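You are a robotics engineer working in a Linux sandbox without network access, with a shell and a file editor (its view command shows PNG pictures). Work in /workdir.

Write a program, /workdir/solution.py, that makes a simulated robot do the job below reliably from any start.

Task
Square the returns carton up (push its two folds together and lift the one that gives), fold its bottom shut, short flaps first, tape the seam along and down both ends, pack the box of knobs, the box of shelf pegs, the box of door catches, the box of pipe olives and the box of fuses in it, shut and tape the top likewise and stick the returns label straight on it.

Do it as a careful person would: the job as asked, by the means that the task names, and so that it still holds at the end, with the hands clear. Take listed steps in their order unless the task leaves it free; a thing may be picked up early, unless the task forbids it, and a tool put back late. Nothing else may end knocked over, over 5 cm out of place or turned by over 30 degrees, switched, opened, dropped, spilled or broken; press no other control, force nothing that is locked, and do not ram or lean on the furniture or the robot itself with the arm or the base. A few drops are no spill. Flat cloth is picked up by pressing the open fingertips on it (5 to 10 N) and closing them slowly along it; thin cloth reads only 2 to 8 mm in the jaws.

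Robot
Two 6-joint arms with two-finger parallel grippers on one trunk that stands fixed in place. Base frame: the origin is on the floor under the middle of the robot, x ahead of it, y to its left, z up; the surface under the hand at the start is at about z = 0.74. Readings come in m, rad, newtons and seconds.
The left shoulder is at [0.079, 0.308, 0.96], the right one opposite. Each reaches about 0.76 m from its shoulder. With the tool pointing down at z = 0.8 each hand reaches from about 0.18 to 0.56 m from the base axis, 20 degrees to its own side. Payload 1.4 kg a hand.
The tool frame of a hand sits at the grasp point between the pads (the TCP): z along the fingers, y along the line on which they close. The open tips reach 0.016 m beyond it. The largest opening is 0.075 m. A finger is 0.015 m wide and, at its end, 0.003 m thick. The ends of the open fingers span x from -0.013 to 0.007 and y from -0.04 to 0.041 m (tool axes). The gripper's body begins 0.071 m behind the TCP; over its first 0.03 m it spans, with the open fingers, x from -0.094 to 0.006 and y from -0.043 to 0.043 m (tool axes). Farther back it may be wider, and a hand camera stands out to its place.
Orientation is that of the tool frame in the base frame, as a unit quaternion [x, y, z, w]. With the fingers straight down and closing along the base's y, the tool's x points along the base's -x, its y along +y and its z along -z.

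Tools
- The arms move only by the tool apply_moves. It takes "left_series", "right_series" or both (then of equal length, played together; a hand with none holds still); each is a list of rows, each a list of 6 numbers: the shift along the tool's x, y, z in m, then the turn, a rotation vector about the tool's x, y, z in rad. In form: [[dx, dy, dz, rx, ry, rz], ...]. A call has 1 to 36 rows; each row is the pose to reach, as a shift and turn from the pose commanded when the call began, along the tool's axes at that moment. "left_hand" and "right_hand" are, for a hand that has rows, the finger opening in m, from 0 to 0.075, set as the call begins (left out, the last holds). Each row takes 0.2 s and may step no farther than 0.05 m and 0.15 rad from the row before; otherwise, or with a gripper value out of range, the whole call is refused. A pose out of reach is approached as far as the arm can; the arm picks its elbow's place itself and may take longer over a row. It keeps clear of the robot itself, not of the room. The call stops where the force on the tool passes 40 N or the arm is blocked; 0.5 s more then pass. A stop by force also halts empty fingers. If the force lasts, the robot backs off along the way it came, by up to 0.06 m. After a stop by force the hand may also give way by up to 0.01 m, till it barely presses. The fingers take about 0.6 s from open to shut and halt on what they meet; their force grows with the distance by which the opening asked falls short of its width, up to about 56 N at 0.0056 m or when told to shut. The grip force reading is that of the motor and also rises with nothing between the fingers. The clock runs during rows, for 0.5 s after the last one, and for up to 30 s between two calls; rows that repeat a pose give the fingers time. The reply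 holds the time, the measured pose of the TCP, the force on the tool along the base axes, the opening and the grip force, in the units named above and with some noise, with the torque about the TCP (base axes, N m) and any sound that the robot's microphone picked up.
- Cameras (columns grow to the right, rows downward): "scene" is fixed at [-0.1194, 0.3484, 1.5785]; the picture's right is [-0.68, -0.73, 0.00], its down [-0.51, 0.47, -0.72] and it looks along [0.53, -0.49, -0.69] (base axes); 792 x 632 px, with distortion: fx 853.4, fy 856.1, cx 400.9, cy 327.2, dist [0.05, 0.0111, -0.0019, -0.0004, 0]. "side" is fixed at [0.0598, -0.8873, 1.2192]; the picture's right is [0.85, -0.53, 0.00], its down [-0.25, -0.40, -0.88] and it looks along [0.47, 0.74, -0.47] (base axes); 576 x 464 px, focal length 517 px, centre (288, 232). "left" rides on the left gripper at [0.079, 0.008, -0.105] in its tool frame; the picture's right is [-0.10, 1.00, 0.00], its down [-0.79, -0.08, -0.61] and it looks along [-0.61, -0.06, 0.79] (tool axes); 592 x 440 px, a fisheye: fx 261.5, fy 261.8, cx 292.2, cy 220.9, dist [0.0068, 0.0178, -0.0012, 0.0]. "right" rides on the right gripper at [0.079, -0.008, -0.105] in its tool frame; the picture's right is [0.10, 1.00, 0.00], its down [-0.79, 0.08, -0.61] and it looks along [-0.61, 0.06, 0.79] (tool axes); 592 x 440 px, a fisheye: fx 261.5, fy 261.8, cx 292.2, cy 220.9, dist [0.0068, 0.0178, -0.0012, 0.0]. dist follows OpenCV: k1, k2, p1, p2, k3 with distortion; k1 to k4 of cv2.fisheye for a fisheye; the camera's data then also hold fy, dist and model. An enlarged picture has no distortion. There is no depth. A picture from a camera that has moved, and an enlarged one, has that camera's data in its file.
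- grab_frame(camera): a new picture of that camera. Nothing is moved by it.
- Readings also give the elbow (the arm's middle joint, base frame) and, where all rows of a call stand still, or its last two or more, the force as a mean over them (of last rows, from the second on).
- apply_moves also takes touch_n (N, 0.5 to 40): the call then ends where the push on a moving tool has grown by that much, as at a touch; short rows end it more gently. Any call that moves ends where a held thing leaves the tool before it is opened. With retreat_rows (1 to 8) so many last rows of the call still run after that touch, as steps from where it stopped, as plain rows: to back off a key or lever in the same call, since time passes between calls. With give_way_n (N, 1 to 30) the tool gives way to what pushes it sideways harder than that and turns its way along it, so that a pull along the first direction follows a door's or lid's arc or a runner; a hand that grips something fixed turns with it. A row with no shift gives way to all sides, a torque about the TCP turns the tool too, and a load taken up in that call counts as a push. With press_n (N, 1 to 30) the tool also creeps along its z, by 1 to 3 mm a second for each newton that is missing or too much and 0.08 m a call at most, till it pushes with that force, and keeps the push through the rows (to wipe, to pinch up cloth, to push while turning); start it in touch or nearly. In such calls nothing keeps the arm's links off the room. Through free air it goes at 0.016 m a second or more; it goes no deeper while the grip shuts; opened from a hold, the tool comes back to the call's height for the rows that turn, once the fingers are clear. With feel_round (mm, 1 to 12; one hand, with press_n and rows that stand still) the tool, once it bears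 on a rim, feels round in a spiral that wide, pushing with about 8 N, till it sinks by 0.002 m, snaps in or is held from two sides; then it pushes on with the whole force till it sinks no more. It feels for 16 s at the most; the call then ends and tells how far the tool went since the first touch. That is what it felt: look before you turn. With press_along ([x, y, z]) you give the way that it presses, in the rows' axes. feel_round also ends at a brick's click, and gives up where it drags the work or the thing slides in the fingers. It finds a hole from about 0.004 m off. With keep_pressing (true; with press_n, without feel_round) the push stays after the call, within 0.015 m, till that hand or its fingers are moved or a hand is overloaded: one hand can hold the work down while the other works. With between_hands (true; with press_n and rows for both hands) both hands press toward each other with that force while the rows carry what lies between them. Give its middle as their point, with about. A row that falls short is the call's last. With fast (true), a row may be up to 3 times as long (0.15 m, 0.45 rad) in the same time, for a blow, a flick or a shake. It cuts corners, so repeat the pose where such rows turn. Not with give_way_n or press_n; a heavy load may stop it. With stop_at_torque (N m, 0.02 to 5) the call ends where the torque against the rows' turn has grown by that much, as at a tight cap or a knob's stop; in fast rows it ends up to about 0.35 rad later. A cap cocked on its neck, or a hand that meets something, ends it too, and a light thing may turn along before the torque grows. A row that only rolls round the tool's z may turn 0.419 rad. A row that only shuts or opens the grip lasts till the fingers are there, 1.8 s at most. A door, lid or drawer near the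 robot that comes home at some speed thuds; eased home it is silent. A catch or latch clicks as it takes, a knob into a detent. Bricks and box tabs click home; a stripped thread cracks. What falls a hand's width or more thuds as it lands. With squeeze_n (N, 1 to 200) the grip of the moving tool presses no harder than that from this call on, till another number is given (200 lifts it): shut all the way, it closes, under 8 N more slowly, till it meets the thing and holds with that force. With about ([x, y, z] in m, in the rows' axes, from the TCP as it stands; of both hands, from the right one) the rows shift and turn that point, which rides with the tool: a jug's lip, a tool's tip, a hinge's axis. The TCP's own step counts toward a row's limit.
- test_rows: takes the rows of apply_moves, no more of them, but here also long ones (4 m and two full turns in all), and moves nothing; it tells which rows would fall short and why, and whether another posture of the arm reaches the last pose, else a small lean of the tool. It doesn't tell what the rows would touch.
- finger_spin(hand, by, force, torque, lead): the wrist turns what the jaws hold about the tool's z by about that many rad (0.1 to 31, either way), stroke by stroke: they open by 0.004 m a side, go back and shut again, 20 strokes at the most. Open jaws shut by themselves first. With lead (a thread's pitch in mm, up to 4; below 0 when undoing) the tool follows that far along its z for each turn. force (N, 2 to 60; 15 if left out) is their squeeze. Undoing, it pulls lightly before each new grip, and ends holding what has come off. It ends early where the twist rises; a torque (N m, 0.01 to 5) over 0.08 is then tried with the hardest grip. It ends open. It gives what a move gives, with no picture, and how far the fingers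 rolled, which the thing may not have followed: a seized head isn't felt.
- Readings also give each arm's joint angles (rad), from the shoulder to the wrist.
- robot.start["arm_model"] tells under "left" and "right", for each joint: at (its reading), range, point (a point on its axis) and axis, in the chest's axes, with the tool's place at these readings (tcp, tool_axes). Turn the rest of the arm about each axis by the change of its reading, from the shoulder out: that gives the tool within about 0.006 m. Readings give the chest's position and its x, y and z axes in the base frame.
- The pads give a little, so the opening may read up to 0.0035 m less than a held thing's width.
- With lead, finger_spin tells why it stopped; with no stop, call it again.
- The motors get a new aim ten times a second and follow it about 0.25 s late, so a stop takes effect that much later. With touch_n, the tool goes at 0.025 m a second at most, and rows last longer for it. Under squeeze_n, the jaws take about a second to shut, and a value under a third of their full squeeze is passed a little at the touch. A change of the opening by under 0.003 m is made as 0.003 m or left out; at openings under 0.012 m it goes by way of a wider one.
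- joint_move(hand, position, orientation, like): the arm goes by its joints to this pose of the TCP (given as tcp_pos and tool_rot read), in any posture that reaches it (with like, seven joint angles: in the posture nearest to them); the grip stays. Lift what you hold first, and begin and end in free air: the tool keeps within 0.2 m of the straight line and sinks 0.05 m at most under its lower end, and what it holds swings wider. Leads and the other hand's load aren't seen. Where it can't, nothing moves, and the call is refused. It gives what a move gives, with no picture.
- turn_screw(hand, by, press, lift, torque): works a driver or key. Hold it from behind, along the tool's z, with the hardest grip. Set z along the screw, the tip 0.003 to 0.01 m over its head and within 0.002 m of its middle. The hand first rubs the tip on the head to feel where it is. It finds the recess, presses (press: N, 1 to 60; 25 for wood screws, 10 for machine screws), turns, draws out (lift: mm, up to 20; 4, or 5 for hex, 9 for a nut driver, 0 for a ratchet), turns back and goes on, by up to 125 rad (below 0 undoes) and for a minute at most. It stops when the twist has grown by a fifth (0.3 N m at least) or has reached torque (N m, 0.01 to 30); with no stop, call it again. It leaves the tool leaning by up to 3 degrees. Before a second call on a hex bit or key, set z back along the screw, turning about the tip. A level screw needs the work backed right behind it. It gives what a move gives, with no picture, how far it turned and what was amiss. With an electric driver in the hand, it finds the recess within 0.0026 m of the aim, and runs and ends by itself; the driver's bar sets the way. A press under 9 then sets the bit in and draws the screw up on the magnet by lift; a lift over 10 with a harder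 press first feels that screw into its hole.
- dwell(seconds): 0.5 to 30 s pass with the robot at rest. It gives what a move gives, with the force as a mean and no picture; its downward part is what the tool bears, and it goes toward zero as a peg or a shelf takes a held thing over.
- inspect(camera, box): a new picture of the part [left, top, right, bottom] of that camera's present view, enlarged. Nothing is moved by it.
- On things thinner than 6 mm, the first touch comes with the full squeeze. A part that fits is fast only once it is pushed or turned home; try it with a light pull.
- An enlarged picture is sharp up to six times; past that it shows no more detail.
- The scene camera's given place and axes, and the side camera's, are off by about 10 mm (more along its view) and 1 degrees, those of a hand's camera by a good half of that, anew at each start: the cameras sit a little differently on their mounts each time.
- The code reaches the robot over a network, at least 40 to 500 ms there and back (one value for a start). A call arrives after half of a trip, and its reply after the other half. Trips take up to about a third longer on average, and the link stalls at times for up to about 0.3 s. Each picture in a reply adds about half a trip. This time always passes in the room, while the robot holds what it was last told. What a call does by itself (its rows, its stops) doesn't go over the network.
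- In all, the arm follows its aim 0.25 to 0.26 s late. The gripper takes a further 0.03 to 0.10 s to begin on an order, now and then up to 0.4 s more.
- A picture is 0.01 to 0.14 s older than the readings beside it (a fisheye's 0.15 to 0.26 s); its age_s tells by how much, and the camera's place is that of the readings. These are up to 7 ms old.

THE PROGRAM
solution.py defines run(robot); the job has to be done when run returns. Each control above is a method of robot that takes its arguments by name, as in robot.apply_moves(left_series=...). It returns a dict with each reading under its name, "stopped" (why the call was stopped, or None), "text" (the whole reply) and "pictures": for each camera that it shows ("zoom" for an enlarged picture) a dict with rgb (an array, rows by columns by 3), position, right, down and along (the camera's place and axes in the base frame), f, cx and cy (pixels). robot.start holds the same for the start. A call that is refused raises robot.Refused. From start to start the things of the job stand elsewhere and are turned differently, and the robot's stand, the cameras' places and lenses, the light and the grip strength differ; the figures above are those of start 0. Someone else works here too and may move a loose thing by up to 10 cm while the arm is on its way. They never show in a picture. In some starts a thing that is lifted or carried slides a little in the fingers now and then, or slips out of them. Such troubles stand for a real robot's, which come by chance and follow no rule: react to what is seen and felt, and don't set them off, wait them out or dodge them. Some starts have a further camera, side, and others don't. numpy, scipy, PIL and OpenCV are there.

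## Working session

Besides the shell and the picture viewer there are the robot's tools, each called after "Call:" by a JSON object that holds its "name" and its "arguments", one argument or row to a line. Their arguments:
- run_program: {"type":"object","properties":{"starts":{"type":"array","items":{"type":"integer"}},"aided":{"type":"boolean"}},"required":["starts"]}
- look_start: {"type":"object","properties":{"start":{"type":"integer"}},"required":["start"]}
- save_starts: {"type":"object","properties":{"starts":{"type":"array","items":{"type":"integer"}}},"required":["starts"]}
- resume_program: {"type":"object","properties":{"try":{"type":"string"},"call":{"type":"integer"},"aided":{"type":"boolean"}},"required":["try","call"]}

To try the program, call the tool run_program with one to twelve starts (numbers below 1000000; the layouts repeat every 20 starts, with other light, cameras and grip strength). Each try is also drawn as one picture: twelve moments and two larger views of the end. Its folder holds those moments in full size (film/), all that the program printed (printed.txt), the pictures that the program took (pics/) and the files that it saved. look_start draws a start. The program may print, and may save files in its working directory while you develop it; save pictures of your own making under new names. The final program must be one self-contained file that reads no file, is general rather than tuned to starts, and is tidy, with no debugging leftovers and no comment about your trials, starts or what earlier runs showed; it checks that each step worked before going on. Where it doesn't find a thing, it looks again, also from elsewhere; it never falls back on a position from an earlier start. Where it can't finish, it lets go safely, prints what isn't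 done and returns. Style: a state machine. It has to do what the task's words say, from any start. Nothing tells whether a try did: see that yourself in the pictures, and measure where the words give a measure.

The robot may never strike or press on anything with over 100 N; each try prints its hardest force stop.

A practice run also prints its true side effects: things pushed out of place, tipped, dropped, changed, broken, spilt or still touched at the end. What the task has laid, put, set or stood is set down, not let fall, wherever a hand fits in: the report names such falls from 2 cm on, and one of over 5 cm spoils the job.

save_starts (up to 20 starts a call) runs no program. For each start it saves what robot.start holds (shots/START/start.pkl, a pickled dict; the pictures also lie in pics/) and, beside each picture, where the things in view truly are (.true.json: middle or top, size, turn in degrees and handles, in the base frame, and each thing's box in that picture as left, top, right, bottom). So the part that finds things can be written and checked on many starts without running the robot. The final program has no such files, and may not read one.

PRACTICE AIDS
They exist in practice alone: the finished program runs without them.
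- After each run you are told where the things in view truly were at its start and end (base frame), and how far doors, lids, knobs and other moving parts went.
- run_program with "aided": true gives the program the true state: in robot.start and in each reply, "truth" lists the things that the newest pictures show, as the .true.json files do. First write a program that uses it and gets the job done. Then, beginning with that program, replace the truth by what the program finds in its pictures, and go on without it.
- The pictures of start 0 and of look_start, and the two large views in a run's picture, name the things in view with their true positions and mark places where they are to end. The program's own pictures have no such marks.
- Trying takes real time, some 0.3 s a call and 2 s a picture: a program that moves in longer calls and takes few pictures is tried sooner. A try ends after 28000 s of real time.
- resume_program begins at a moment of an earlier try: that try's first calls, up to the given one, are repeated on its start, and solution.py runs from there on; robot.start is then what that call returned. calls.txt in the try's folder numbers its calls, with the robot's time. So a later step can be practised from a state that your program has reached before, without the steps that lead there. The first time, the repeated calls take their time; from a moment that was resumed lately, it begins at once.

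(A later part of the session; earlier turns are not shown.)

```bash
cd /workdir; cat src/m_job.py src/l_label.py src/z_dev.py; cat mk.sh tv.sh
```

```text
# ----------------------------------------------------------------------------
# The job.
# ----------------------------------------------------------------------------
class State(enum.IntEnum):
    (SURVEY, CLEAR, SQUARE, STAND, BOTTOM_SHORT, BOTTOM_LONG, BOTTOM_TAPE, TURN, PACK,
     TOP_SHORT, TOP_LONG, TOP_TAPE, STOW, LABEL, DONE) = range(15)


AIMS = ("find the things", "make room for the carton", "square the carton up", "stand it on end",
        "fold the bottom's short flaps", "fold the bottom's long flaps", "tape the bottom", "turn the carton over",
        "pack the boxes", "fold the top's short flaps", "fold the top's long flaps", "tape the top",
        "put the tape gun back", "stick the label on")
TRIES = 5


class Job(Labelling):
    """Each state's step returns the state to go to, or None for the next one. A step that meets trouble is
    backed out of and tried again from what is seen then."""

    def __init__(self, robot):
        super().__init__(robot)
        self.state = State.SURVEY
        self.tries = dict.fromkeys(State, 0)
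        self.packed = {}
        self.label_in_hand = None

    @property
    def site(self):
        return self.top_site if self.state >= State.TURN else self.bottom_site

    def steps(self):
        return {State.SURVEY: self.survey, State.CLEAR: self.clear, State.SQUARE: self.square, State.STAND: self.stand,
                State.BOTTOM_SHORT: self.fold_short, State.BOTTOM_LONG: self.fold_long, State.BOTTOM_TAPE: self.seal,
                State.TURN: self.turn, State.PACK: self.pack_next,
                State.TOP_SHORT: self.fold_short, State.TOP_LONG: self.fold_long, State.TOP_TAPE: self.seal,
                State.STOW: self.stow_gun, State.LABEL: self.label}

    def run(self):
        while self.state is not State.DONE:
            if self.checkpoint(): return  # DEV
            try:
                self.state = self.steps()[self.state]() or State(self.state + 1)
            except (Trouble, self.robot.Refused) as trouble:
                print(f"While trying to {AIMS[self.state]}: {trouble}.")
                note("!!! TROUBLE", self.state.name, trouble)  # DEV
                self.tries[self.state] += 1
                self.recover()
                if self.tries[self.state] >= TRIES:
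                    return print("Not done:", "; ".join(AIMS[self.state:]) + ".")
                self.state = self.fall_back()
        self.checkpoint()  # DEV
        print("The carton is packed, taped and labelled.")

    def fall_back(self):
        """The state that suits the carton as it is seen after some trouble."""
        if self.state in (State.SQUARE, State.STAND) and self.carton.corner < rad(45):
            return State.CLEAR
        if self.state in (State.STAND, State.BOTTOM_SHORT, State.BOTTOM_LONG):
            return max(self.state, State.BOTTOM_SHORT) if self.on_end() else State.STAND
        return self.state

    def clear(self):
        self.bottom_site, self.top_site = self.choose_site(BOTTOM_SITES, 0.16), self.choose_site(TOP_SITES, 0.1)
        self.make_room(self.keep_out(), open_carton(self.top_site))

    def seal(self):
        self.tape()
        if not self.check_tape():
            raise Trouble("the tape has gaps")

    def turn(self):
        self.turn_over()
        if not self.on_end():
            raise Trouble("the carton isn't upright")

    def pack_next(self):
        waiting = [name for name in BOXES if name not in self.packed]
        if waiting:
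            self.centre()
            self.pack(waiting[0])
            return State.PACK

    def recover(self):
        """Takes the load off both hands, sets down what they hold, stands back and looks."""
        for step in (self.ease_off, self.set_down, self.look_again):
            try:
                step()
            except (Trouble, self.robot.Refused) as trouble:
                note("!!! in recovery", step.__name__, trouble)  # DEV
                print(f"While backing off: {trouble}.")

    def ease_off(self):
        self.move({hand: arm.now for hand, arm in self.arms.items()})
        empty = [hand for hand in HANDS if hand not in self.holding and not (hand == "left" and self.label_in_hand)]
        self.grip({hand: max(self.arms[hand].width, 0.03) for hand in empty if self.arms[hand].width > 0.0009} or {"left": self.arms["left"].width})
        for hand, arm in self.arms.items():
            if gaps_of(arm.balls(), self.blocks()) < 0.02:
                ways = chained(backed(arm.now, 0.05), hovering(arm.now, 0.06), raised(arm.now, 0.06))[:, None]
                self.move({hand: ways[np.argmax(self.rate(hand, ways, arm.width, held=arm.held))]})

    def set_down(self):
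        for hand, (name, grip, width) in list(self.holding.items()):
            if self.arms[hand].width < width - 0.008:
                del self.holding[hand]
                self.arms[hand].let_go()
                self.things[name] = self.things[name].placed(level(self.arms[hand].now @ inv(grip), origin(self.things[name].T)[2]))
                self.find(name)
            else:
                self.put(hand, self.things[name].T, min(OPEN, width + 0.024))

    def look_again(self):
        if self.state is not State.SURVEY:
            self.eyes.loosen(carton_doubt(0.008, 0.06, 0.04, dict.fromkeys(range(4), 0.1)))
            self.stand_back()
            self.watch()


def run(robot):
    Job(robot).run()


# ----------------------------------------------------------------------------
# The label. The left hand carries it by its free end, the right fingertip presses it on.
# ----------------------------------------------------------------------------
LABEL_BITE = vec(-0.04, 0, 0)


def label_grip(pitch, skew, face, droop=0.0):
    """The tool in the label's frame with the jaws above and below its free end, the whole tipped by droop."""
    R = rot(Y, droop) @ rot(Z, skew) @ axes(vec(np.cos(pitch), 0, -np.sin(pitch)), y=times(face, Z))
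    return tip_at(LABEL_BITE, R)


class Labelling(Taping):
    def label_place(self, side):
        return self.carton.T @ pose(vec(0, 0.044 * side, LID + 0.001))

    def plan_label(self):
        """The left hand's grip on the label, the long flap that it goes on, and the right hand's tool axes."""
        pitch, skew, face, side = choices(rad([12, 16, 20, 25]), rad(np.arange(-30, 31, 10)), (1, -1), (1, -1))
        taking = self.things[LABEL].T @ label_grip(pitch, skew, face)
        laying = raised(self.label_place(side) @ label_grip(pitch, skew, face, rad([-5, 15])), vec(0.08, 0.006))
        room = np.minimum(self.rate("left", chained(backed(taking, 0.045), taking, raised(taking, 0.1)), 0.03, [LABEL],
                                    touched=self.room[LABEL][1:]),
                          self.rate("left", chained(laying, backed(laying[:, 1:], 0.05)), 0.012, ["carton"], touched=self.carton.blocks()))
        cost = 0.01 * np.abs(pitch - rad(15)) + 0.012 * np.abs(skew)
        k = best(np.where(room > -0.002, np.minimum(room, 0.008) - cost[:, 0] + 0.1, -1), "carry the label")
        yaw, lean, roll = choices(rad(np.arange(-60, 140, 20)), rad(np.arange(10, 51, 10)), rad(np.arange(-180, 180, 30)))
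        dabs = tip_at(at(self.label_place(side[k, 0]), vec((0.036, 0.036, -0.04), 0, (0, 0.04, 0))), aimed(yaw, lean, roll))
        room = np.minimum(*(self.rate("right", poses, 0, ["carton"], touched=self.carton.blocks(), other=other) for poses, other in (
            (dabs[:, :2], self.swept("left", laying[k, 1:], 0.012)), (dabs[:, 2:], None))))
        i = best(np.minimum(room, 0.012) - 0.006 * lean[:, 0] + 0.008, "press the label on")
        note("  label", deg(pitch[k]), deg(skew[k]), face[k], side[k], deg(yaw[i]), deg(lean[i]), deg(roll[i]))  # DEV
        return (pitch[k, 0], skew[k, 0], face[k, 0]), side[k, 0], dabs[i, 0, :3, :3]

    def peel_label(self, style):
        def taking():
            return self.things[LABEL].T @ label_grip(*style)

        self.approach("left", chained(backed(taking(), 0.05), taking()), 0.03, margin=0.015)
        if not self.confirm(LABEL, "left"):
            raise Moved("the label's feeder has moved")
        label, T = self.things[LABEL], taking()
        self.move({"left": shifted(T, -0.03 * axis(label.T, 0))})
        self.settle("left")
        self.move({"left": T}, speed=0.05)
        self.settle("left")
        self.grip({"left": 0}, squeeze_n=30)
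        self.move({"left": shifted(T, along(label.T, vec((-0.005, -0.015, -0.03, -0.04), 0, (0.02, 0.045, 0.08, 0.12))))}, speed=0.05)
        self.room[LABEL] = self.room[LABEL][1:]
        self.arms["left"].take(0.0, NOWHERE, np.array([(*at(inv(label_grip(*style)), (x, 0, -0.015)), 0.04) for x in (-0.01, 0.03)]))
        self.label_in_hand = style

    def dab(self, R, place, x):
        """Presses the right fingertip on the label at some places along it, without wiping."""
        for T in tip_at(at(place, vec(x, 0, 0)), R):
            self.move({"right": Path(chained(raised(T, 0.015), T, T, T, raised(T, 0.015)), times(vec(0, 0, 6, 0, 0), -Z))}, speed=0.07)

    def label(self):
        self.watch()
        style, side, R = self.plan_label()
        self.peel_label(style)

        def laying(height, droop):
            return raised(self.label_place(side) @ label_grip(*style, rad(droop)), height)

        self.approach("left", chained(laying(0.08, -5), laying(0.006, 15)), margin=0.015)
        self.eyes.loosen(carton_doubt(0.003, 0.015))
        self.watch()
        place = self.label_place(side)
        self.move({"left": laying(0.06, -5)})
        self.settle("left", within=0.001)
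        self.move({"left": laying(vec(0.04, 0.022, 0.006), vec(-5, 3, 15))}, speed=0.04)
        self.arms["left"].let_go()
        far = tip_at(at(place, (0.036, 0, 0)), R)
        self.travel({"right": raised(far, 0.04)}, {"right": 0}, margin=0.012)
        self.move({"right": Path(chained(far, far), times(vec(0, 6), -Z))}, speed=0.06)
        self.grip({"left": 0.012})
        self.label_in_hand = None
        away = -axis(place, 0)
        self.move({"left": shifted(laying(0.012, 10), 0.045 * away)}, speed=0.03)
        self.move({"left": shifted(laying(0.08, 5), 0.08 * away), "right": chained(far, raised(far, 0.015))})
        self.approach("right", raised(tip_at(at(place, vec((0, -0.04), 0, 0)), R), 0.015), margin=0.01)
        self.dab(R, place, (0, -0.04))
        self.move({"right": raised(self.arms["right"].goal, 0.05)})
        self.stand_back()
        self.check_label(side)

    def check_label(self, side):
        self.eyes.loosen(carton_doubt(0.004, 0.03))
        self.watch()
        fit = self.eyes.refine(Label().placed(self.label_place(side)), self.views_seen, doubt(0.01, 0.15), starts=(40, 4, 1))
        self.show("label", self.views_seen, fit)  # DEV
        off = inv(self.label_place(side)) @ fit.thing.T
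        note("  label off", origin(off).round(3), deg(yaw_of(axis(off, 0))).round(1))  # DEV
        if fit.share < 0.4:
            raise Trouble("the label isn't seen on the carton")
        if abs(yaw_of(axis(off, 0))) > rad(10):
            print("The label lies askew.")


# ---- development only -------------------------------------------------------
np.set_printoptions(suppress=True, linewidth=200)
def dev_start():
    m = re.search(r"start(\d+)", os.getcwd()); return int(m.group(1)) if m else -1
def plain(o):
    if isinstance(o, enum.Enum): return ("@enum", o.name)
    if isinstance(o, dict): return ("@dict", [(plain(k), plain(v)) for k, v in o.items()])
    if isinstance(o, (list, tuple)): return ("@list" if isinstance(o, list) else "@tuple", [plain(v) for v in o])
    if globals().get(type(o).__name__) is type(o) and type(o).__name__ != "Rotation":
        return ("@obj", type(o).__name__, {k: plain(v) for k, v in o.__dict__.items() if k not in ("robot", "motion", "tone", "rgb", "views_seen", "reply", "last", "truth") and not (k == "arms" and isinstance(o, Eyes))})
    return o
def unplain(o):
    if not isinstance(o, tuple): return o
    if o[0] == "@enum": return State[o[1]]
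    if o[0] == "@dict": return {unplain(k): unplain(v) for k, v in o[1]}
    if o[0] == "@obj":
        x = object.__new__(globals()[o[1]]); x.__dict__.update({k: unplain(v) for k, v in o[2].items()}); return x
    return (list if o[0] == "@list" else tuple)(unplain(v) for v in o[1])
def dev_truth(self):
    T = getattr(self.eyes, "truth", {})
    c = T.get("returns carton")
    if not c: return ""
    return f" TRUE {c['centre']} yaw {c['yaw']} tilt {c['tilt']} " + " ".join("".join(w[0] for w in n.split()[2:]) + f"={t['now']:.0f}" for n, t in T.items() if "now" in t and "carton" in n and abs(t["now"]) > 3)
def show(self, label, views, fit):
    if fit is None: return note(f"  see {label}: nothing")
    t = fit.thing
    s = f"  see {label} [{self.calls()}] {'+'.join(v.camera[:2] for v in views)} share {fit.share:.2f} n {fit.count} " + "/".join(f"{(m > 0.3).mean():.2f}" if len(m) else "-" for m in fit.met)
    if isinstance(t, Carton):
        s += f" p {origin(t.T).round(3)} wall {origin(t.wall(3)).round(3)} yaw {deg(yaw_of(axis(t.T, 0))):.1f} up {axis(t.T, 2)[2]:.2f} corner {deg(t.corner):.0f} flaps {[round(deg(t.flaps[1, k])) for k in range(4)]}" + ("" if label in ("learn", "flat") else dev_truth(self))
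    else:
        s += f" p {at(t.T, GUN_MIDDLE if isinstance(t, Gun) else NOWHERE).round(3)} yaw {deg(yaw_of(axis(t.T, 0))):.1f}"
        for n, k in getattr(self.eyes, "truth", {}).items():
            if n.split()[-1] in label.split() and "carton" not in n: s += f" TRUE {k.get('centre')} {k.get('yaw')} {k.get('tilt')}"
    note(s)
    os.makedirs("see", exist_ok=True)
    name = f"see/{self.calls():04d}_{len(os.listdir('see')):03d}_{label.split(' shown')[0].replace(' ', '_')}"
    shown = [v for v in views if True][-4:] if len(views) != len(fit.cameras) else views
    ims = []
    for v in views[:16]:
        match = [T for T in fit.cameras if gap(T, v.T)[0] < 0.06 and gap(T, v.T)[1] < 0.25]
        if not match: continue
        T0, v.T = v.T, min(match, key=lambda T: gap(T, v.T)[0] + gap(T, v.T)[1])
        im = v.rgb.copy(); O = Outline(v, t, self.screens("carton") if isinstance(t, Carton) else (), spacing=6)
        for p, k in zip(O.uv, O.met()): cv2.circle(im, tuple((p * 16).astype(int)), 18, (0, 255, 0) if k > 0.3 else (255, 0, 255), -1, cv2.LINE_AA, 4)
        v.T = T0
        ims.append(cv2.resize(im, (528, 420), interpolation=cv2.INTER_AREA))
    if ims: cv2.imwrite(name + ".jpg", np.hstack(ims[:4])[:, :, ::-1])
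    if len(views) <= 4:
        with open(name + ".pkl", "wb") as f:
            pickle.dump({"job": plain(self), "views": plain(views), "fit": plain(t), "images": [cv2.imencode(".jpg", v.rgb, [cv2.IMWRITE_JPEG_QUALITY, 97, cv2.IMWRITE_JPEG_SAMPLING_FACTOR, cv2.IMWRITE_JPEG_SAMPLING_FACTOR_444])[1] for v in views]}, f)
def checkpoint(self):
    t = getattr(self, "reply", self.robot.start)["time_s"]
    note(f"=== {self.state.name} call {self.calls()} t={t:.1f} real {time.time() - T_REAL:.0f}")
    with open(f"cp_{self.calls():04d}_{self.state.name}.pkl", "wb") as f: pickle.dump({"t": t, "call": self.calls(), "job": plain(self)}, f)
    return self.state.name in STOP
Job.show, Job.checkpoint = show, checkpoint
T_REAL = time.time()
def revive(data, robot):
    job = unplain(data); job.robot = robot; job.eyes.motion, job.eyes.arms = job, job.arms
    return job
def run(robot):
    import traceback
    robot.no_side = dev_start() // 20 % 2 == 1 and NO_SIDE
    job = None
    if robot.start["time_s"] > 0:
        found = []
        for f in glob.glob(f"/workdir/runs/{RESUME}*_start{dev_start()}/cp_*.pkl"):
            call = int(os.path.basename(f).split("_")[1])
            try: t = [float(l.split()[1]) for l in open(os.path.dirname(f) + "/calls.txt") if l.split()[0] == str(call)]
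            except OSError: continue
            if t and abs(t[0] - robot.start["time_s"]) < 2.5: found.append(f)
        f = max(found); d = pickle.load(open(f, "rb"))
        job = revive(d["job"], robot); job.base = d["call"]; job.tries = dict.fromkeys(State, 0); note("resumed", f)
    else: job = Job(robot)
    try: (EXPERIMENT or Job.run)(job)
    except Exception: note("!!! CRASH", traceback.format_exc()); raise
STOP, NO_SIDE, EXPERIMENT, RESUME = (), True, None, ""
#!/bin/bash
# mk.sh ['python lines to append']  -> solution.py = library + dev helpers + settings
cd /workdir; cat src/*.py > solution.py; printf '%s\n' "$@" >> solution.py; python3 -m py_compile solution.py
#!/bin/bash
# tv.sh RUN START PATTERN [before] [after] [nth] : trace lines round a pattern
f=$(ls -d /workdir/runs/${1}*_start$2)/trace.txt
n=$(grep -n -- "$3" $f | sed -n "${6:-1}p" | cut -d: -f1); sed -n "$((n-${4:-10}>0?n-${4:-10}:1)),$((n+${5:-5}))p" $f | grep -v "plan get" | sed 's/^ *//' | cut -c1-${W:-190}
```

```bash
cd /workdir; cat src/c_motion.py; cat src/d_things.py
```

```text
# ----------------------------------------------------------------------------
# Moving the arms.
# ----------------------------------------------------------------------------
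ROW_TIME, ROW_SHIFT, ROW_TURN, ROWS = 0.2, 0.049, 0.148, 36
MOST_LEAD = 0.108
SIDE = {"left": 1, "right": -1}
PARKED = {hand: pose((0.27, 0.5 * side, 1.0), aimed(0.75 * side, 0.35)) for hand, side in SIDE.items()}


class Slipped(Trouble):
    """A held thing has left the fingers."""


class Path:
    """Poses for a tool, and how it is to push in each: with a force at a point of the tool, and a twist."""

    def __init__(self, poses, force=NOWHERE, point=TIP, twist=NOWHERE):
        self.poses = np.reshape(poses, (-1, 4, 4))
        force = np.broadcast_to(force, (len(self.poses), 3))
        self.wrench = np.hstack([force, twist + np.cross(along(self.poses, point), force)])


class Arm:
    """One arm: where it is, where it is meant to be, and what it holds."""

    def __init__(self, hand, reply):
        self.hand = hand
        self.linkage = AS_READ[hand]
        self.read(reply)
        self.rest()
        self.let_go()

    def read(self, reply):
        R = Rotation.from_quat(reply[self.hand + "_tool_rot"]).as_matrix()
        self.reported = pose(reply[self.hand + "_tcp_pos"], R)
        self.readings = AS_READ[self.hand].inverse(self.reported)[0]
        self.angles = reply[self.hand + "_joint angles"]
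        self.width = reply[self.hand + "_gripper_width"]

    def rest(self):
        """Takes the present posture for the one that is commanded."""
        self.meant = self.sent = self.readings
        self.wrench, self.trend, self.trim = np.zeros((3, 6))

    def take(self, weight, middle, balls=NO_BALLS):
        self.weight, self.middle, self.held = weight, middle, balls

    def let_go(self):
        self.take(0.0, NOWHERE)

    @property
    def joints(self):
        """The readings, less what the joints give under the present load."""
        return self.readings - self.linkage.give * (self.sent - self.readings)

    @property
    def now(self):
        return self.linkage.forward(self.joints)

    @property
    def goal(self):
        return self.linkage.forward(self.meant)

    def balls(self, Q=None, width=None):
        return self.linkage.balls(self.joints if Q is None else Q, self.width if width is None else width, self.held)

    def bearing(self, poses, wrench):
        """The postures for some poses, and those to command so that the soft joints hold them under load."""
        Q = self.linkage.inverse(poses)[0]
        load = np.concatenate(np.broadcast_arrays(Z, np.cross(along(poses, self.middle), Z)), -1) * self.weight
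        return Q, Q + self.linkage.torques(Q, wrench + load) * (1 + self.linkage.give) / STIFFNESS

    def commands(self, poses, wrench):
        """The postures to command for a row of poses, each joint led by as much as friction holds it back."""
        Q, loaded = self.bearing(poses, wrench)
        lead = gap(self.linkage.forward(loaded), poses)[0]
        loaded, trends = Q + times(MOST_LEAD / np.maximum(lead, MOST_LEAD), loaded - Q), []
        for step in np.diff(np.vstack([self.meant, Q]), axis=0):
            self.trend = np.clip(self.trend + step / 0.006, -1, 1)
            trends.append(self.trend)
        self.meant, self.wrench = Q[-1], wrench[-1]
        return np.clip(loaded + FRICTION_LAG * trends + self.trim, JOINT_LOW, JOINT_HIGH)


class Motion:
    """Plans free ways for the two arms, and turns poses in the base frame into rows."""

    def __init__(self, robot):
        self.robot = robot
        self.arms = {hand: Arm(hand, robot.start) for hand in HANDS}
        self.room = dict(FIXTURES)
        self.heard = []

    def read(self, reply):
        for arm in self.arms.values():
            arm.read(reply)
        self.heard += [sound.strip() for sound in str(reply.get("heard") or "").split(",") if sound]
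        self.reply = reply  # DEV
        return reply

    def blocks(self, but=()):
        return [b for name, blocks in self.room.items() if name not in but for b in blocks]

    def rate(self, hand, poses, width=0.0, but=(), solid=(), held=NO_BALLS, wrench=None, **exempt):
        """How well an arm can take each row of poses: about its least gap, in m, or below zero."""
        arm = self.arms[hand]
        Q, spare = arm.linkage.inverse(poses)
        if wrench is not None:
            loaded = arm.bearing(poses, wrench)[1]
            spare = np.minimum(spare, 0.05 + np.minimum(loaded - JOINT_LOW, JOINT_HIGH - loaded).min(-1))
        spare = np.atleast_1d(spare.min(-1))
        score, reached = spare - 1, spare > 0.04
        if reached.any():
            balls = arm.linkage.balls(Q.reshape(-1, *Q.shape[-2:])[reached], width, held)
            gaps = gaps_of(balls, [*self.blocks(but), *solid], **exempt)
            score[reached] = np.minimum(gaps.min(-1), 0.08 * spare[reached])
        return score

    def move(self, paths, speed=0.1, turn=0.7, grip=None, hold=0, **options):
        """Takes each hand of paths through its poses, all in step, and sets the grips that are named."""
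        paths = {hand: path if isinstance(path, Path) else Path(path) for hand, path in paths.items()}
        count = max([len(path.poses) for path in paths.values()] + [1])
        ways, lengths = {}, np.zeros(count)
        for hand in {*paths, *(grip or ())}:
            arm = self.arms[hand]
            poses, wrench = arm.goal[None], arm.wrench[None]
            if hand in paths:
                poses, wrench = np.concatenate([poses, paths[hand].poses]), np.vstack([wrench, paths[hand].wrench])
            index = np.minimum(np.arange(count + 1), len(poses) - 1)
            ways[hand] = poses[index], wrench[index]
            told = arm.linkage.forward(arm.bearing(*ways[hand])[1])
            distance, angle = gap(told[:-1], told[1:])
            lengths = np.max([lengths, distance / (speed * ROW_TIME), angle / (turn * ROW_TIME)], 0)
        marks = np.concatenate([[0], np.cumsum(lengths + 1e-6)])
        stops = [0] + [marks[i + 1] for i in range(count) if i == count - 1 or lengths[i:i + 2].max() > 1]
        rows = np.concatenate([np.linspace(a, b, math.ceil(b - a) + 1)[1:] for a, b in zip(stops, stops[1:])])
        place = np.interp(np.pad(rows, (0, hold), "edge"), marks, np.arange(count + 1))
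        i = np.minimum(place.astype(int), count - 1)
        s = place - i
        self.send({hand: self.arms[hand].commands(between(poses[i], poses[i + 1], s),
                                                  wrench[i] + times(s, wrench[i + 1] - wrench[i]))
                   for hand, (poses, wrench) in ways.items()}, grip, **options)

    def send(self, postures, grip=None, **options):
        """Plays rows of postures, with more of them between those that lie too far apart."""
        postures = {hand: np.vstack([self.arms[hand].sent, Q]) for hand, Q in postures.items()}
        while True:
            poses = {hand: AS_READ[hand].forward(Q) for hand, Q in postures.items()}
            steps = [np.maximum(*np.divide(gap(T[:-1], T[1:]), [[ROW_SHIFT], [ROW_TURN]])) for T in poses.values()]
            long = np.flatnonzero(np.max(steps, 0) > 1)
            if not len(long):
                break
            postures = {hand: np.insert(Q, long + 1, (Q[long] + Q[long + 1]) / 2, 0) for hand, Q in postures.items()}
        call = {hand + "_hand": float(width) for hand, width in (grip or {}).items()}
        first = 0
        while first < len(steps[0]):
            rows = {hand: inv(T[first]) @ T[first + 1:first + 1 + ROWS] for hand, T in poses.items()}
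            wide = np.max([gap(S, pose())[1] for S in rows.values()], 0) > 2.6
            n = int(np.argmax(wide)) if wide.any() else len(wide)
            for hand, S in rows.items():
                call[hand + "_series"] = np.hstack([origin(S), rotvec(S[:, :3, :3])])[:n].round(6).tolist()
            reply = self.read(self.robot.apply_moves(**call, **options))
            first, call = first + n, {}
            for hand, Q in postures.items():
                self.arms[hand].sent = Q[first]
            self.trace(postures, first == len(steps[0]))  # DEV
            self.check(reply, postures)

    def check(self, reply, hands):
        """Raises Trouble if a call was cut short, with the commanded poses known again."""
        short = [key for key in reply if key.startswith(("left hand", "right hand"))]
        if not reply["stopped"] and not short:
            return
        for hand in hands:
            arm = self.arms[hand]
            arm.rest()
            if short or hand not in reply["stopped"]:
                self.anchor(arm)
        why = reply["stopped"] or short[0]
        raise (Slipped if "left the tool" in why else Trouble)(why.split(";")[0])

    def anchor(self, arm):
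        """Commands an arm to stay where it is."""
        turn = Rotation.from_matrix(arm.reported[:3, :3]).as_quat()
        try:
            self.read(self.robot.joint_move(hand=arm.hand, position=origin(arm.reported).tolist(),
                                            orientation=turn.tolist(), like=arm.angles))
        except self.robot.Refused:
            arm.rest()

    def grip(self, widths, hold=2, **options):
        self.move({}, grip=widths, hold=hold, **options)

    def off_course(self, hand):
        arm = self.arms[hand]
        return origin(arm.now) - origin(arm.goal)

    def settle(self, *hands, within=0.002):
        """Takes up what the joints' friction has left of the way to the poses that are meant.
        A hand that is farther off has met something, and is left as it is."""
        for _ in range(2):
            postures = {}
            for arm in map(self.arms.get, hands):
                distance, angle = gap(arm.now, arm.goal)
                if within < max(distance, 0.1 * angle) < 0.014:
                    left = np.clip(arm.meant - arm.joints, -0.06, 0.06)
                    trend = np.where(np.abs(left) > 0.002, np.sign(left), arm.trend)
                    arm.trim = arm.trim + np.where(trend * arm.trend > 0, left, 0)
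                    arm.trend = trend
                    postures[arm.hand] = arm.commands(arm.goal[None], arm.wrench[None]).repeat(2, 0)
            if postures:
                self.send(postures)

    def way(self, hand, T, width, other, margin):
        """Postures along a free way to a pose, with the other arm in the posture given, if any; or None."""
        arm, solid = self.arms[hand], self.blocks()
        partner = None if other is None else self.arms[OTHER[hand]].balls(other)
        goal = np.clip(arm.linkage.inverse(T)[0], JOINT_LOW, JOINT_HIGH)
        if gaps_of(arm.balls(goal, width), [], other=partner) < 0.002:
            return None

        def gaps(Q):
            out = dot(arm.linkage.chain(Q)[0][..., 4, :] - SHOULDER[hand], heading(Q[..., 0]))
            return np.minimum(out - 0.03, gaps_of(arm.balls(Q, width), solid, other=partner))

        return route(arm.meant, goal, gaps, margin)

    def ways(self, goals, widths, margin):
        """A free way for each hand, if they go one after the other; or None."""
        orders = [list(goals), list(goals)[::-1]][:len(goals)]
        for order, margin in [(order, m) for m in (margin, margin / 2, margin / 5) for order in orders]:
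            ways, other = {}, self.arms[OTHER[order[0]]].joints
            for hand in order:
                ways[hand] = self.way(hand, goals[hand], widths[hand], other, margin)
                if ways[hand] is None:
                    break
                other = ways[hand][-1]
            else:
                return ways
        for hand in goals: note("  no way", hand, origin(self.arms[hand].now).round(2), origin(goals[hand]).round(2), "other", origin(self.arms[OTHER[hand]].now).round(2), [(n, round(float(gaps_of(self.arms[hand].balls(Q, widths[hand]), b)), 3)) for Q in (self.arms[hand].meant, self.arms[hand].linkage.inverse(goals[hand])[0]) for n, b in self.room.items() if gaps_of(self.arms[hand].balls(Q, widths[hand]), b) < 0.01], [round(float(gaps_of(self.arms[hand].balls(Q, widths[hand]), [], other=self.arms[OTHER[hand]].balls())), 3) for Q in (self.arms[hand].meant, self.arms[hand].linkage.inverse(goals[hand])[0])])  # DEV
        return None

    def travel(self, goals, grip=None, margin=0.025, speed=0.23):
        """Goes to poses through free air, round whatever is in the way: both arms at once where they can."""
        grip = grip or {}
        widths = {hand: max(self.arms[hand].width, grip.get(hand, 0)) for hand in goals}
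        ways = self.ways(goals, widths, margin)
        if ways is None and len(goals) == 2 and goals is not PARKED:
            self.travel(PARKED)
            ways = self.ways(goals, widths, margin)
        if ways is None:
            raise Trouble("an arm finds no free way")
        turns = [{hand: Q} for hand, Q in ways.items()]
        if len(ways) == 2:
            count = max(map(len, ways.values()))
            both = {hand: ndimage.zoom(Q, (count / len(Q), 1), order=1, mode="nearest") for hand, Q in ways.items()}
            left, right = (self.arms[hand].balls(both[hand], widths[hand]) for hand in HANDS)
            if off_balls(*left, *right).min() > margin:
                turns = [both]
        for postures in turns:
            for hand in postures:
                self.arms[hand].trim = np.zeros(6)
            self.move({hand: self.arms[hand].linkage.forward(Q) for hand, Q in postures.items()}, speed, 0.68,
                      {hand: grip[hand] for hand in postures if hand in grip}, hold=1)

    def calls(self):  # DEV
        return getattr(self.robot, "_n", 1) - 1 + getattr(self, "base", 0)  # DEV

    def trace(self, hands, last):  # DEV
        reply = self.reply  # DEV
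        s = f"[{self.calls()}] t={reply['time_s']:.1f}"  # DEV
        for h in sorted(hands):  # DEV
            arm = self.arms[h]  # DEV
            e = (origin(arm.now) - origin(arm.goal)) * 1000 * last  # DEV
            a = deg(gap(arm.now, arm.goal)[1]) * last  # DEV
            s += f" {h[0]} p={(origin(arm.now) * 1000).round().astype(int).tolist()} e={e.round().astype(int).tolist()} a={a:.0f} F={np.round(reply[h + '_force']).astype(int).tolist()} w={arm.width * 1000:.0f}{'/%.0f' % reply[h + '_gripper_force'] if reply[h + '_gripper_force'] > 3 and arm.width > 0.0009 else ''}".replace(", ", ",")  # DEV
        s += "".join(f" | {k}: {v}" for k, v in reply.items() if v and not k.startswith(("left_", "right_", "chest", "text", "time_s", "pictures", "truth", "arm_model", "stops so", "stopped in")) and "joints allow" not in k)  # DEV
        note("   ", s[:300])  # DEV


# ----------------------------------------------------------------------------
# The things of the job. Colours are ranges of brightness, hue (degrees) and strength; see class View.
# ----------------------------------------------------------------------------
class Colour:
    def __init__(self, bright, hue, strength):
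        self.bright, self.hue, self.strength = bright, hue, strength

    def __call__(self, tones):
        """How well some tones fit, from 0 to 1."""
        def within(value, low, high, soft):
            return np.clip(np.minimum(value - low, high - value) / soft + 0.5, 0, 1)

        bright, red, yellow = np.moveaxis(tones, -1, 0)
        half = (self.hue[1] - self.hue[0]) / 2
        hue = wrap(deg(np.arctan2(yellow, red)) - self.hue[0] - half, 360)
        return (within(bright, *self.bright, 0.3) * within(hue, -half - 4, half + 4, 8)
                * within(np.hypot(red, yellow), *self.strength, 0.1))


class Thing:
    """Something made of blocks, with most of its colour round its heart. The parts named in round are drums."""
    round = ()
    heart = NOWHERE
    period = math.pi

    def __init__(self, T, size, colour):
        self.T, self.size, self.colour = T, np.asarray(size), colour

    def placed(self, T):
        thing = object.__new__(type(self))
        thing.__dict__.update(self.__dict__, T=T)
        return thing

    def moved(self, by):
        return self.placed(nudged(self.T, by))

    def blocks(self):
        return [block(self.T, *self.size)]

    def bounds(self):
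        """Blocks to keep clear of; the first is the part that is gripped."""
        return self.blocks()

    def seamless(self):
        """For each block, those of its faces (-x, +x, -y, +y, -z, +z) whose edges don't show."""
        return np.zeros((len(self.blocks()), 6), bool)

    def surface(self, tones):
        """How much some tones look like the thing."""
        return self.colour(tones)

    def likeness(self, inner, outer, part):
        """How much the tones on the two sides of a step in a picture look like those at the thing's edge."""
        return self.colour(inner) * (1 - self.colour(outer))


# The tape gun's frame: origin in the roller's middle, x from the handle to the roller, y toward the roll,
# z up when it lies on its side plate.
GUN_HEIGHT, ROLLER = 0.029, 0.012
GUN_MIDDLE, HANDLE, HUB = vec(-0.14, 0.045, 0), vec(-0.233, 0.0335, 0), vec(-0.106, 0.059, 0)
RED = Colour((3.2, 5.4), (20, 44), (0.7, 3))
TAPE = Colour((3.4, 5.4), (54, 74), (0.78, 3))


class Gun(Thing):
    round = (1, 2)
    heart = HUB
    period = 2 * math.pi
    weight, middle, squeeze = 4.0, GUN_MIDDLE, 200

    def __init__(self):
        super().__init__(pose((0, 0, TABLE + GUN_HEIGHT)), (0.31, 0.02, 0.058), RED)

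    def blocks(self):
        return [block(self.T @ pose(HANDLE), 0.124, 0.019, 0.028),
                block(self.T @ pose(HUB), 0.073, 0.073, 0.05), block(self.T @ pose(HUB), 0.1075, 0.1075, 0.048)]

    def bounds(self):
        return [block(self.T @ pose(HANDLE), 0.124, 0.02, 0.03), block(self.T @ pose((-0.072, 0.05, 0)), 0.168, 0.124, 0.058)]

    def balls(self):
        return np.array([(0, 0, z, 0.013) for z in (-0.016, 0.016)] + [(-0.035, 0.015, 0, 0.026)]
                        + [(*(HUB + 0.027 * heading(a)), 0.031) for a in np.arange(6) * math.pi / 3]
                        + [(x, HANDLE[1], 0, 0.018) for x in (-0.18, -0.215, -0.25, -0.282)])

    def likeness(self, inner, outer, part):
        return np.where(part == 2, TAPE(inner), RED(inner) * (1 - RED(outer)))


class HeldGun(Gun):
    """The gun in the fingers. It is moved along its own axes, and turned about the grip."""

    def __init__(self, tool, grip):
        super().__init__()
        self.T, self.pivot = tool @ inv(grip), pose(origin(grip))

    def moved(self, by):
        return self.placed(self.T @ nudged(self.pivot, by) @ inv(self.pivot))


# The carton's frame: origin in the middle between its walls, x along the long walls, z along the tube.
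# Sides 0 to 3 face +x, +y, -x and -y. Ends are 1 (toward +z) and -1. A flap's angle is 0 when it
# stands straight and a right angle when it is shut.
LENGTH, WIDTH, BOARD = 0.24, 0.17, 0.0036
HINGE = (0.047, 0.0505)
FLAP, SLIT = 0.0862, 0.003
SHORT, LONG = (0, 2), (1, 3)
SHUT, FLAT = math.pi / 2, rad(2)
LID = HINGE[1] + BOARD / 2
CARTON_WEIGHT = 1.1
KRAFT = Colour((3.0, 5.5), (50, 74), (0.3, 1.0))


class Carton(Thing):
    def __init__(self, T, corner=SHUT, flaps=None):
        super().__init__(T, (LENGTH, WIDTH, 2 * LID), KRAFT)
        self.corner = corner
        self.flaps = flaps or {(end, side): 0.0 for end in (1, -1) for side in range(4)}

    def folded(self, sides, angle):
        return Carton(self.T, self.corner, {**self.flaps, **{(1, side): angle for side in sides}})

    def moved(self, by):
        """The carton shifted and turned by six numbers, then sheared by one and its flaps folded by eight."""
        flaps = {key: angle + more for (key, angle), more in zip(self.flaps.items(), by[7:])}
        return Carton(nudged(self.T, by), self.corner + by[6], flaps)

    def upended(self):
        """The same carton, counted from its other end."""
        flaps = {(end, side): self.flaps[-end, -side % 4] for end, side in self.flaps}
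        return Carton(self.T @ np.diag([1.0, -1, -1, 1]), math.pi - self.corner, flaps)

    def wall(self, side):
        """A wall's pose: origin in its middle, x along it, y inward, z along the tube."""
        c, s = math.cos(self.corner), math.sin(self.corner)
        ax, ay, mx, my = ((c, s, LENGTH, 0), (-1, 0, c * WIDTH, s * WIDTH))[side % 2]
        k = 1 if side < 2 else -1
        return self.T @ [[k * ax, -k * ay, 0, k * (mx + ay * BOARD) / 2], [k * ay, k * ax, 0, k * (my - ax * BOARD) / 2],
                         [0, 0, 1, 0], [0, 0, 0, 1]]

    def hinge(self, side, end=1):
        return self.wall(side) @ [[end, 0, 0, 0], [0, 1, 0, 0], [0, 0, end, end * HINGE[side % 2]], [0, 0, 0, 1]]

    def flap(self, side, angle):
        """A flap's pose: origin in the middle of its hinge, x along that, y out of its inner face, z to its edge."""
        return self.hinge(side) @ pose(R=rot(-X, angle))

    def blocks(self):
        """Each side's wall and its two flaps."""
        out = []
        for side in range(4):
            span = (WIDTH, LENGTH)[side % 2]
            out.append((self.wall(side), np.array([span / 2, BOARD / 2, HINGE[side % 2]])))
            for end in (1, -1):
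                c, s = math.cos(self.flaps[end, side]), math.sin(self.flaps[end, side])
                T = self.hinge(side, end) @ [[1, 0, 0, 0], [0, c, s, s * FLAP / 2], [0, -s, c, c * FLAP / 2], [0, 0, 0, 1]]
                out.append((T, np.array([span / 2 - SLIT, BOARD / 2, FLAP / 2])))
        return out

    def seamless(self):
        out = np.zeros((12, 6), bool)
        out[::3, 4:] = True
        for side in range(4):
            bend = self.corner if side % 2 == 0 else math.pi - self.corner
            out[3 * side, :2] = bend < 0.4, math.pi - bend < 0.4
            for i, end in ((1, 1), (2, -1)):
                out[3 * side + i, 4] = abs(self.flaps[end, side]) < 0.4
        return out

    def likeness(self, inner, outer, part):
        return 0.1 + 0.9 * KRAFT(inner)

    def grounded(self):
        """The carton raised or lowered till it rests on the table."""
        return self.placed(raised(self.T, TABLE - corners(self.blocks())[:, 2].min()))


def flat_carton(x, y, yaw):
    return Carton(lying(x, y, 0, yaw) @ pose(R=rot(X, SHUT)), FLAT).grounded()


BOXES = {"knobs": ((0.085, 0.045, 0.036), Colour((3, 5.4), (-75, -20), (0.22, 3))),
         "shelf pegs": ((0.07, 0.045, 0.03), Colour((3, 5.4), (120, 190), (0.24, 3))),
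         "door catches": ((0.09, 0.04, 0.034), Colour((3.3, 5.4), (46, 64), (0.9, 3))),
         "pipe olives": ((0.06, 0.042, 0.032), Colour((3, 5.4), (220, 255), (0.3, 3))),
         "fuses": ((0.065, 0.04, 0.028), Colour((3.3, 5.4), (75, 92), (0.9, 3)))}
PRINT = Colour((3.9, 6), (-200, 200), (-1, 0.27))
WHITE = Colour((4.7, 6), (-200, 200), (-1, 0.25))
WOOD = Colour((4.2, 5.6), (54, 80), (0.28, 0.85))


class Box(Thing):
    """One of the small boxes: coloured, with white print."""
    weight, middle, squeeze = 1.0, NOWHERE, 15

    def __init__(self, name):
        size, colour = BOXES[name]
        super().__init__(pose((0, 0, TABLE + size[2] / 2)), size, colour)
        self.faded = Colour(colour.bright, colour.hue, (0.8 * colour.strength[0], 3))

    def balls(self):
        return np.array([(k * (self.size[0] / 2 - 0.017), 0, 0, 0.024) for k in (-1, 0, 1)])

    def surface(self, tones):
        return np.maximum(self.colour(tones), 0.6 * PRINT(tones))

    def likeness(self, inner, outer, part):
        return np.maximum(self.faded(inner), 0.7 * PRINT(inner)) * (1 - self.colour(outer)) * (1 - 0.7 * PRINT(outer))


class Label(Thing):
    """The label on its feeder. Its x runs from the end that stands out to the end that sticks."""

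    def __init__(self):
        super().__init__(pose((0, 0, TABLE + 0.075)), (0.114, 0.076, 0.0004), WHITE)

    def bounds(self):
        return [self.blocks()[0], block(self.T @ pose((0.026, 0, -0.038)), 0.106, 0.12, 0.074)]
```

```bash
cd /workdir; W=230 ./tv.sh 053 10 "=== PACK" 0 200 1 | grep -v "^\[" | head -70; ls runs/053_start10/see | tail -24
```

```text
=== PACK call 415 t=565.2 real 1729
packing knobs 0.0948 (0, np.float64(-0.007116566542135681))
see confirm knobs [420] sc+si+ri share 0.98 n 53 1.00/0.86/1.00 p [0.282 0.151 0.758] yaw 114.3 TRUE [0.285, 0.142, 0.758] -66.0 0
see watch [431] sc+si+ri share 0.91 n 495 0.93/0.96/0.86 p [ 0.445 -0.159  0.792] wall [ 0.377 -0.213  0.792] yaw -51.9 up 1.00 corner 90 flaps [0, 1, 0, 0] TRUE [0.517, -0.114, 0.792] yaw -52.0 tilt 90 bw=90 lw=90 rw=90 fbf=90 rb
knobs short by -0.0018
see packed knobs shown 0.19 [437] ri share 0.31 n 26 0.31 p [ 0.481 -0.126  0.764] yaw -51.3 TRUE [0.486, -0.134, 0.765] 128.0 0
=== PACK call 437 t=604.6 real 1823
packing shelf pegs 0.0925 (9, np.float64(-0.007114332042532416))
see confirm shelf pegs [441] sc+si+ri share 0.91 n 68 0.97/0.89/0.75 p [0.406 0.088 0.755] yaw -3.3 TRUE [0.41, 0.079, 0.755] -4.0 0
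see watch [454] sc+si+ri share 0.93 n 527 0.96/1.00/0.85 p [ 0.446 -0.156  0.791] wall [ 0.377 -0.209  0.792] yaw -53.0 up 1.00 corner 90 flaps [-1, 1, 0, 0] TRUE [0.518, -0.112, 0.792] yaw -53.0 tilt 90 bw=90 lw=90 rw=90 bbf=90
shelf pegs short by 0.0034
see packed shelf pegs shown 0.37 [460] ri share 0.96 n 24 0.96 p [ 0.445 -0.158  0.761] yaw -52.5 TRUE [0.446, -0.167, 0.761] 127.0 3
=== PACK call 460 t=640.1 real 1917
packing door catches -1 ()
shuttle door catches by left lean 0 skew 0 to [0.255 0.14  0.757] 90.0
see confirm door catches [464] sc+si+le share 0.88 n 75 1.00/0.71/0.67 p [0.392 0.213 0.757] yaw 108.1 TRUE [0.398, 0.206, 0.757] 108.0 0
see confirm door catches [478] sc+si+le share 1.00 n 66 1.00/1.00/- p [0.258 0.142 0.757] yaw 89.4 TRUE [0.263, 0.134, 0.757] 89.0 0
packing door catches 0.1085 (8, np.float64(0.001007968036276341))
see confirm door catches [484] sc+si+ri share 0.92 n 48 0.93/0.67/1.00 p [0.258 0.142 0.757] yaw 89.2 TRUE [0.263, 0.134, 0.757] 89.0 0
see watch [494] sc+si+ri share 0.90 n 500 0.90/1.00/0.82 p [ 0.445 -0.156  0.792] wall [ 0.376 -0.208  0.792] yaw -53.3 up 1.00 corner 90 flaps [0, 0, -2, 0] TRUE [0.517, -0.112, 0.792] yaw -54.0 tilt 90 bw=90 lw=90 rw=90 bbf=90
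door catches short by -0.0028
see packed door catches shown 0.00 [501] ri share 0.00 n 0 - p [ 0.402 -0.188  0.763] yaw -53.3 TRUE [0.404, -0.197, 0.764] 129.0 0
see find door catches [505] sc+si+le+ri share 0.34 n 29 0.40/0.29/- p [ 0.335 -0.001  0.763] yaw 120.6 TRUE [0.404, -0.197, 0.764] 129.0 0
!!! TROUBLE PACK the door catches isn't in the carton
see watch [512] sc+si+le+ri share 0.92 n 639 0.88/1.00/0.89/0.88 p [ 0.443 -0.156  0.792] wall [ 0.374 -0.209  0.792] yaw -52.6 up 1.00 corner 90 flaps [0, 1, -2, 0] TRUE [0.515, -0.111, 0.792] yaw -53.0 tilt 90 bw=90 rw=90 bbf=90
=== PACK call 512 t=711.0 real 2092
packing door catches -1 ()
shuttle door catches by left lean 37 skew 0 to [0.255 0.14  0.763] 90.0
see confirm door catches [516] sc+si+le share 0.22 n 59 0.25/0.17/0.20 p [ 0.337 -0.     0.763] yaw 117.4 TRUE [0.404, -0.197, 0.764] 129.0 0
see find door catches [520] sc+si+le+ri share 0.32 n 37 0.38/0.12/0.33 p [ 0.354 -0.032  0.763] yaw 110.5 TRUE [0.404, -0.197, 0.764] 129.0 0
see find door catches [525] sc+si+le+ri share 0.24 n 29 0.22/0.27/- p [ 0.339 -0.022  0.764] yaw 131.7 TRUE [0.404, -0.197, 0.764] 129.0 0
see find door catches [530] sc+si+le+ri share 0.21 n 28 0.29/0.09/- p [ 0.345 -0.018  0.763] yaw 121.9 TRUE [0.404, -0.197, 0.764] 129.0 0
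see find door catches [535] sc+si+le+ri share 0.21 n 19 0.36/0.00/- p [ 0.417 -0.619  0.764] yaw 120.0 TRUE [0.404, -0.197, 0.764] 129.0 0
!!! TROUBLE PACK the door catches can't be found
see watch [542] sc+si+le+ri share 0.92 n 522 0.90/0.99/0.82/0.95 p [ 0.443 -0.155  0.792] wall [ 0.374 -0.209  0.792] yaw -52.6 up 1.00 corner 90 flaps [0, 0, -2, 0] TRUE [0.515, -0.111, 0.792] yaw -53.0 tilt 90 bw=90 rw=90 bbf=90
0478_137_confirm_door_catches.jpg
0478_137_confirm_door_catches.pkl
0484_139_confirm_door_catches.jpg
0484_139_confirm_door_catches.pkl
0494_141_watch.jpg
0494_141_watch.pkl
0501_143_packed_door_catches.jpg
0501_143_packed_door_catches.pkl
0505_145_find_door_catches.jpg
0505_145_find_door_catches.pkl
0512_147_watch.jpg
0512_147_watch.pkl
0516_149_confirm_door_catches.jpg
0516_149_confirm_door_catches.pkl
0520_151_find_door_catches.jpg
0520_151_find_door_catches.pkl
0525_153_find_door_catches.jpg
0525_153_find_door_catches.pkl
0530_155_find_door_catches.jpg
0530_155_find_door_catches.pkl
0535_157_find_door_catches.jpg
0535_157_find_door_catches.pkl
0542_159_watch.jpg
0542_159_watch.pkl
```

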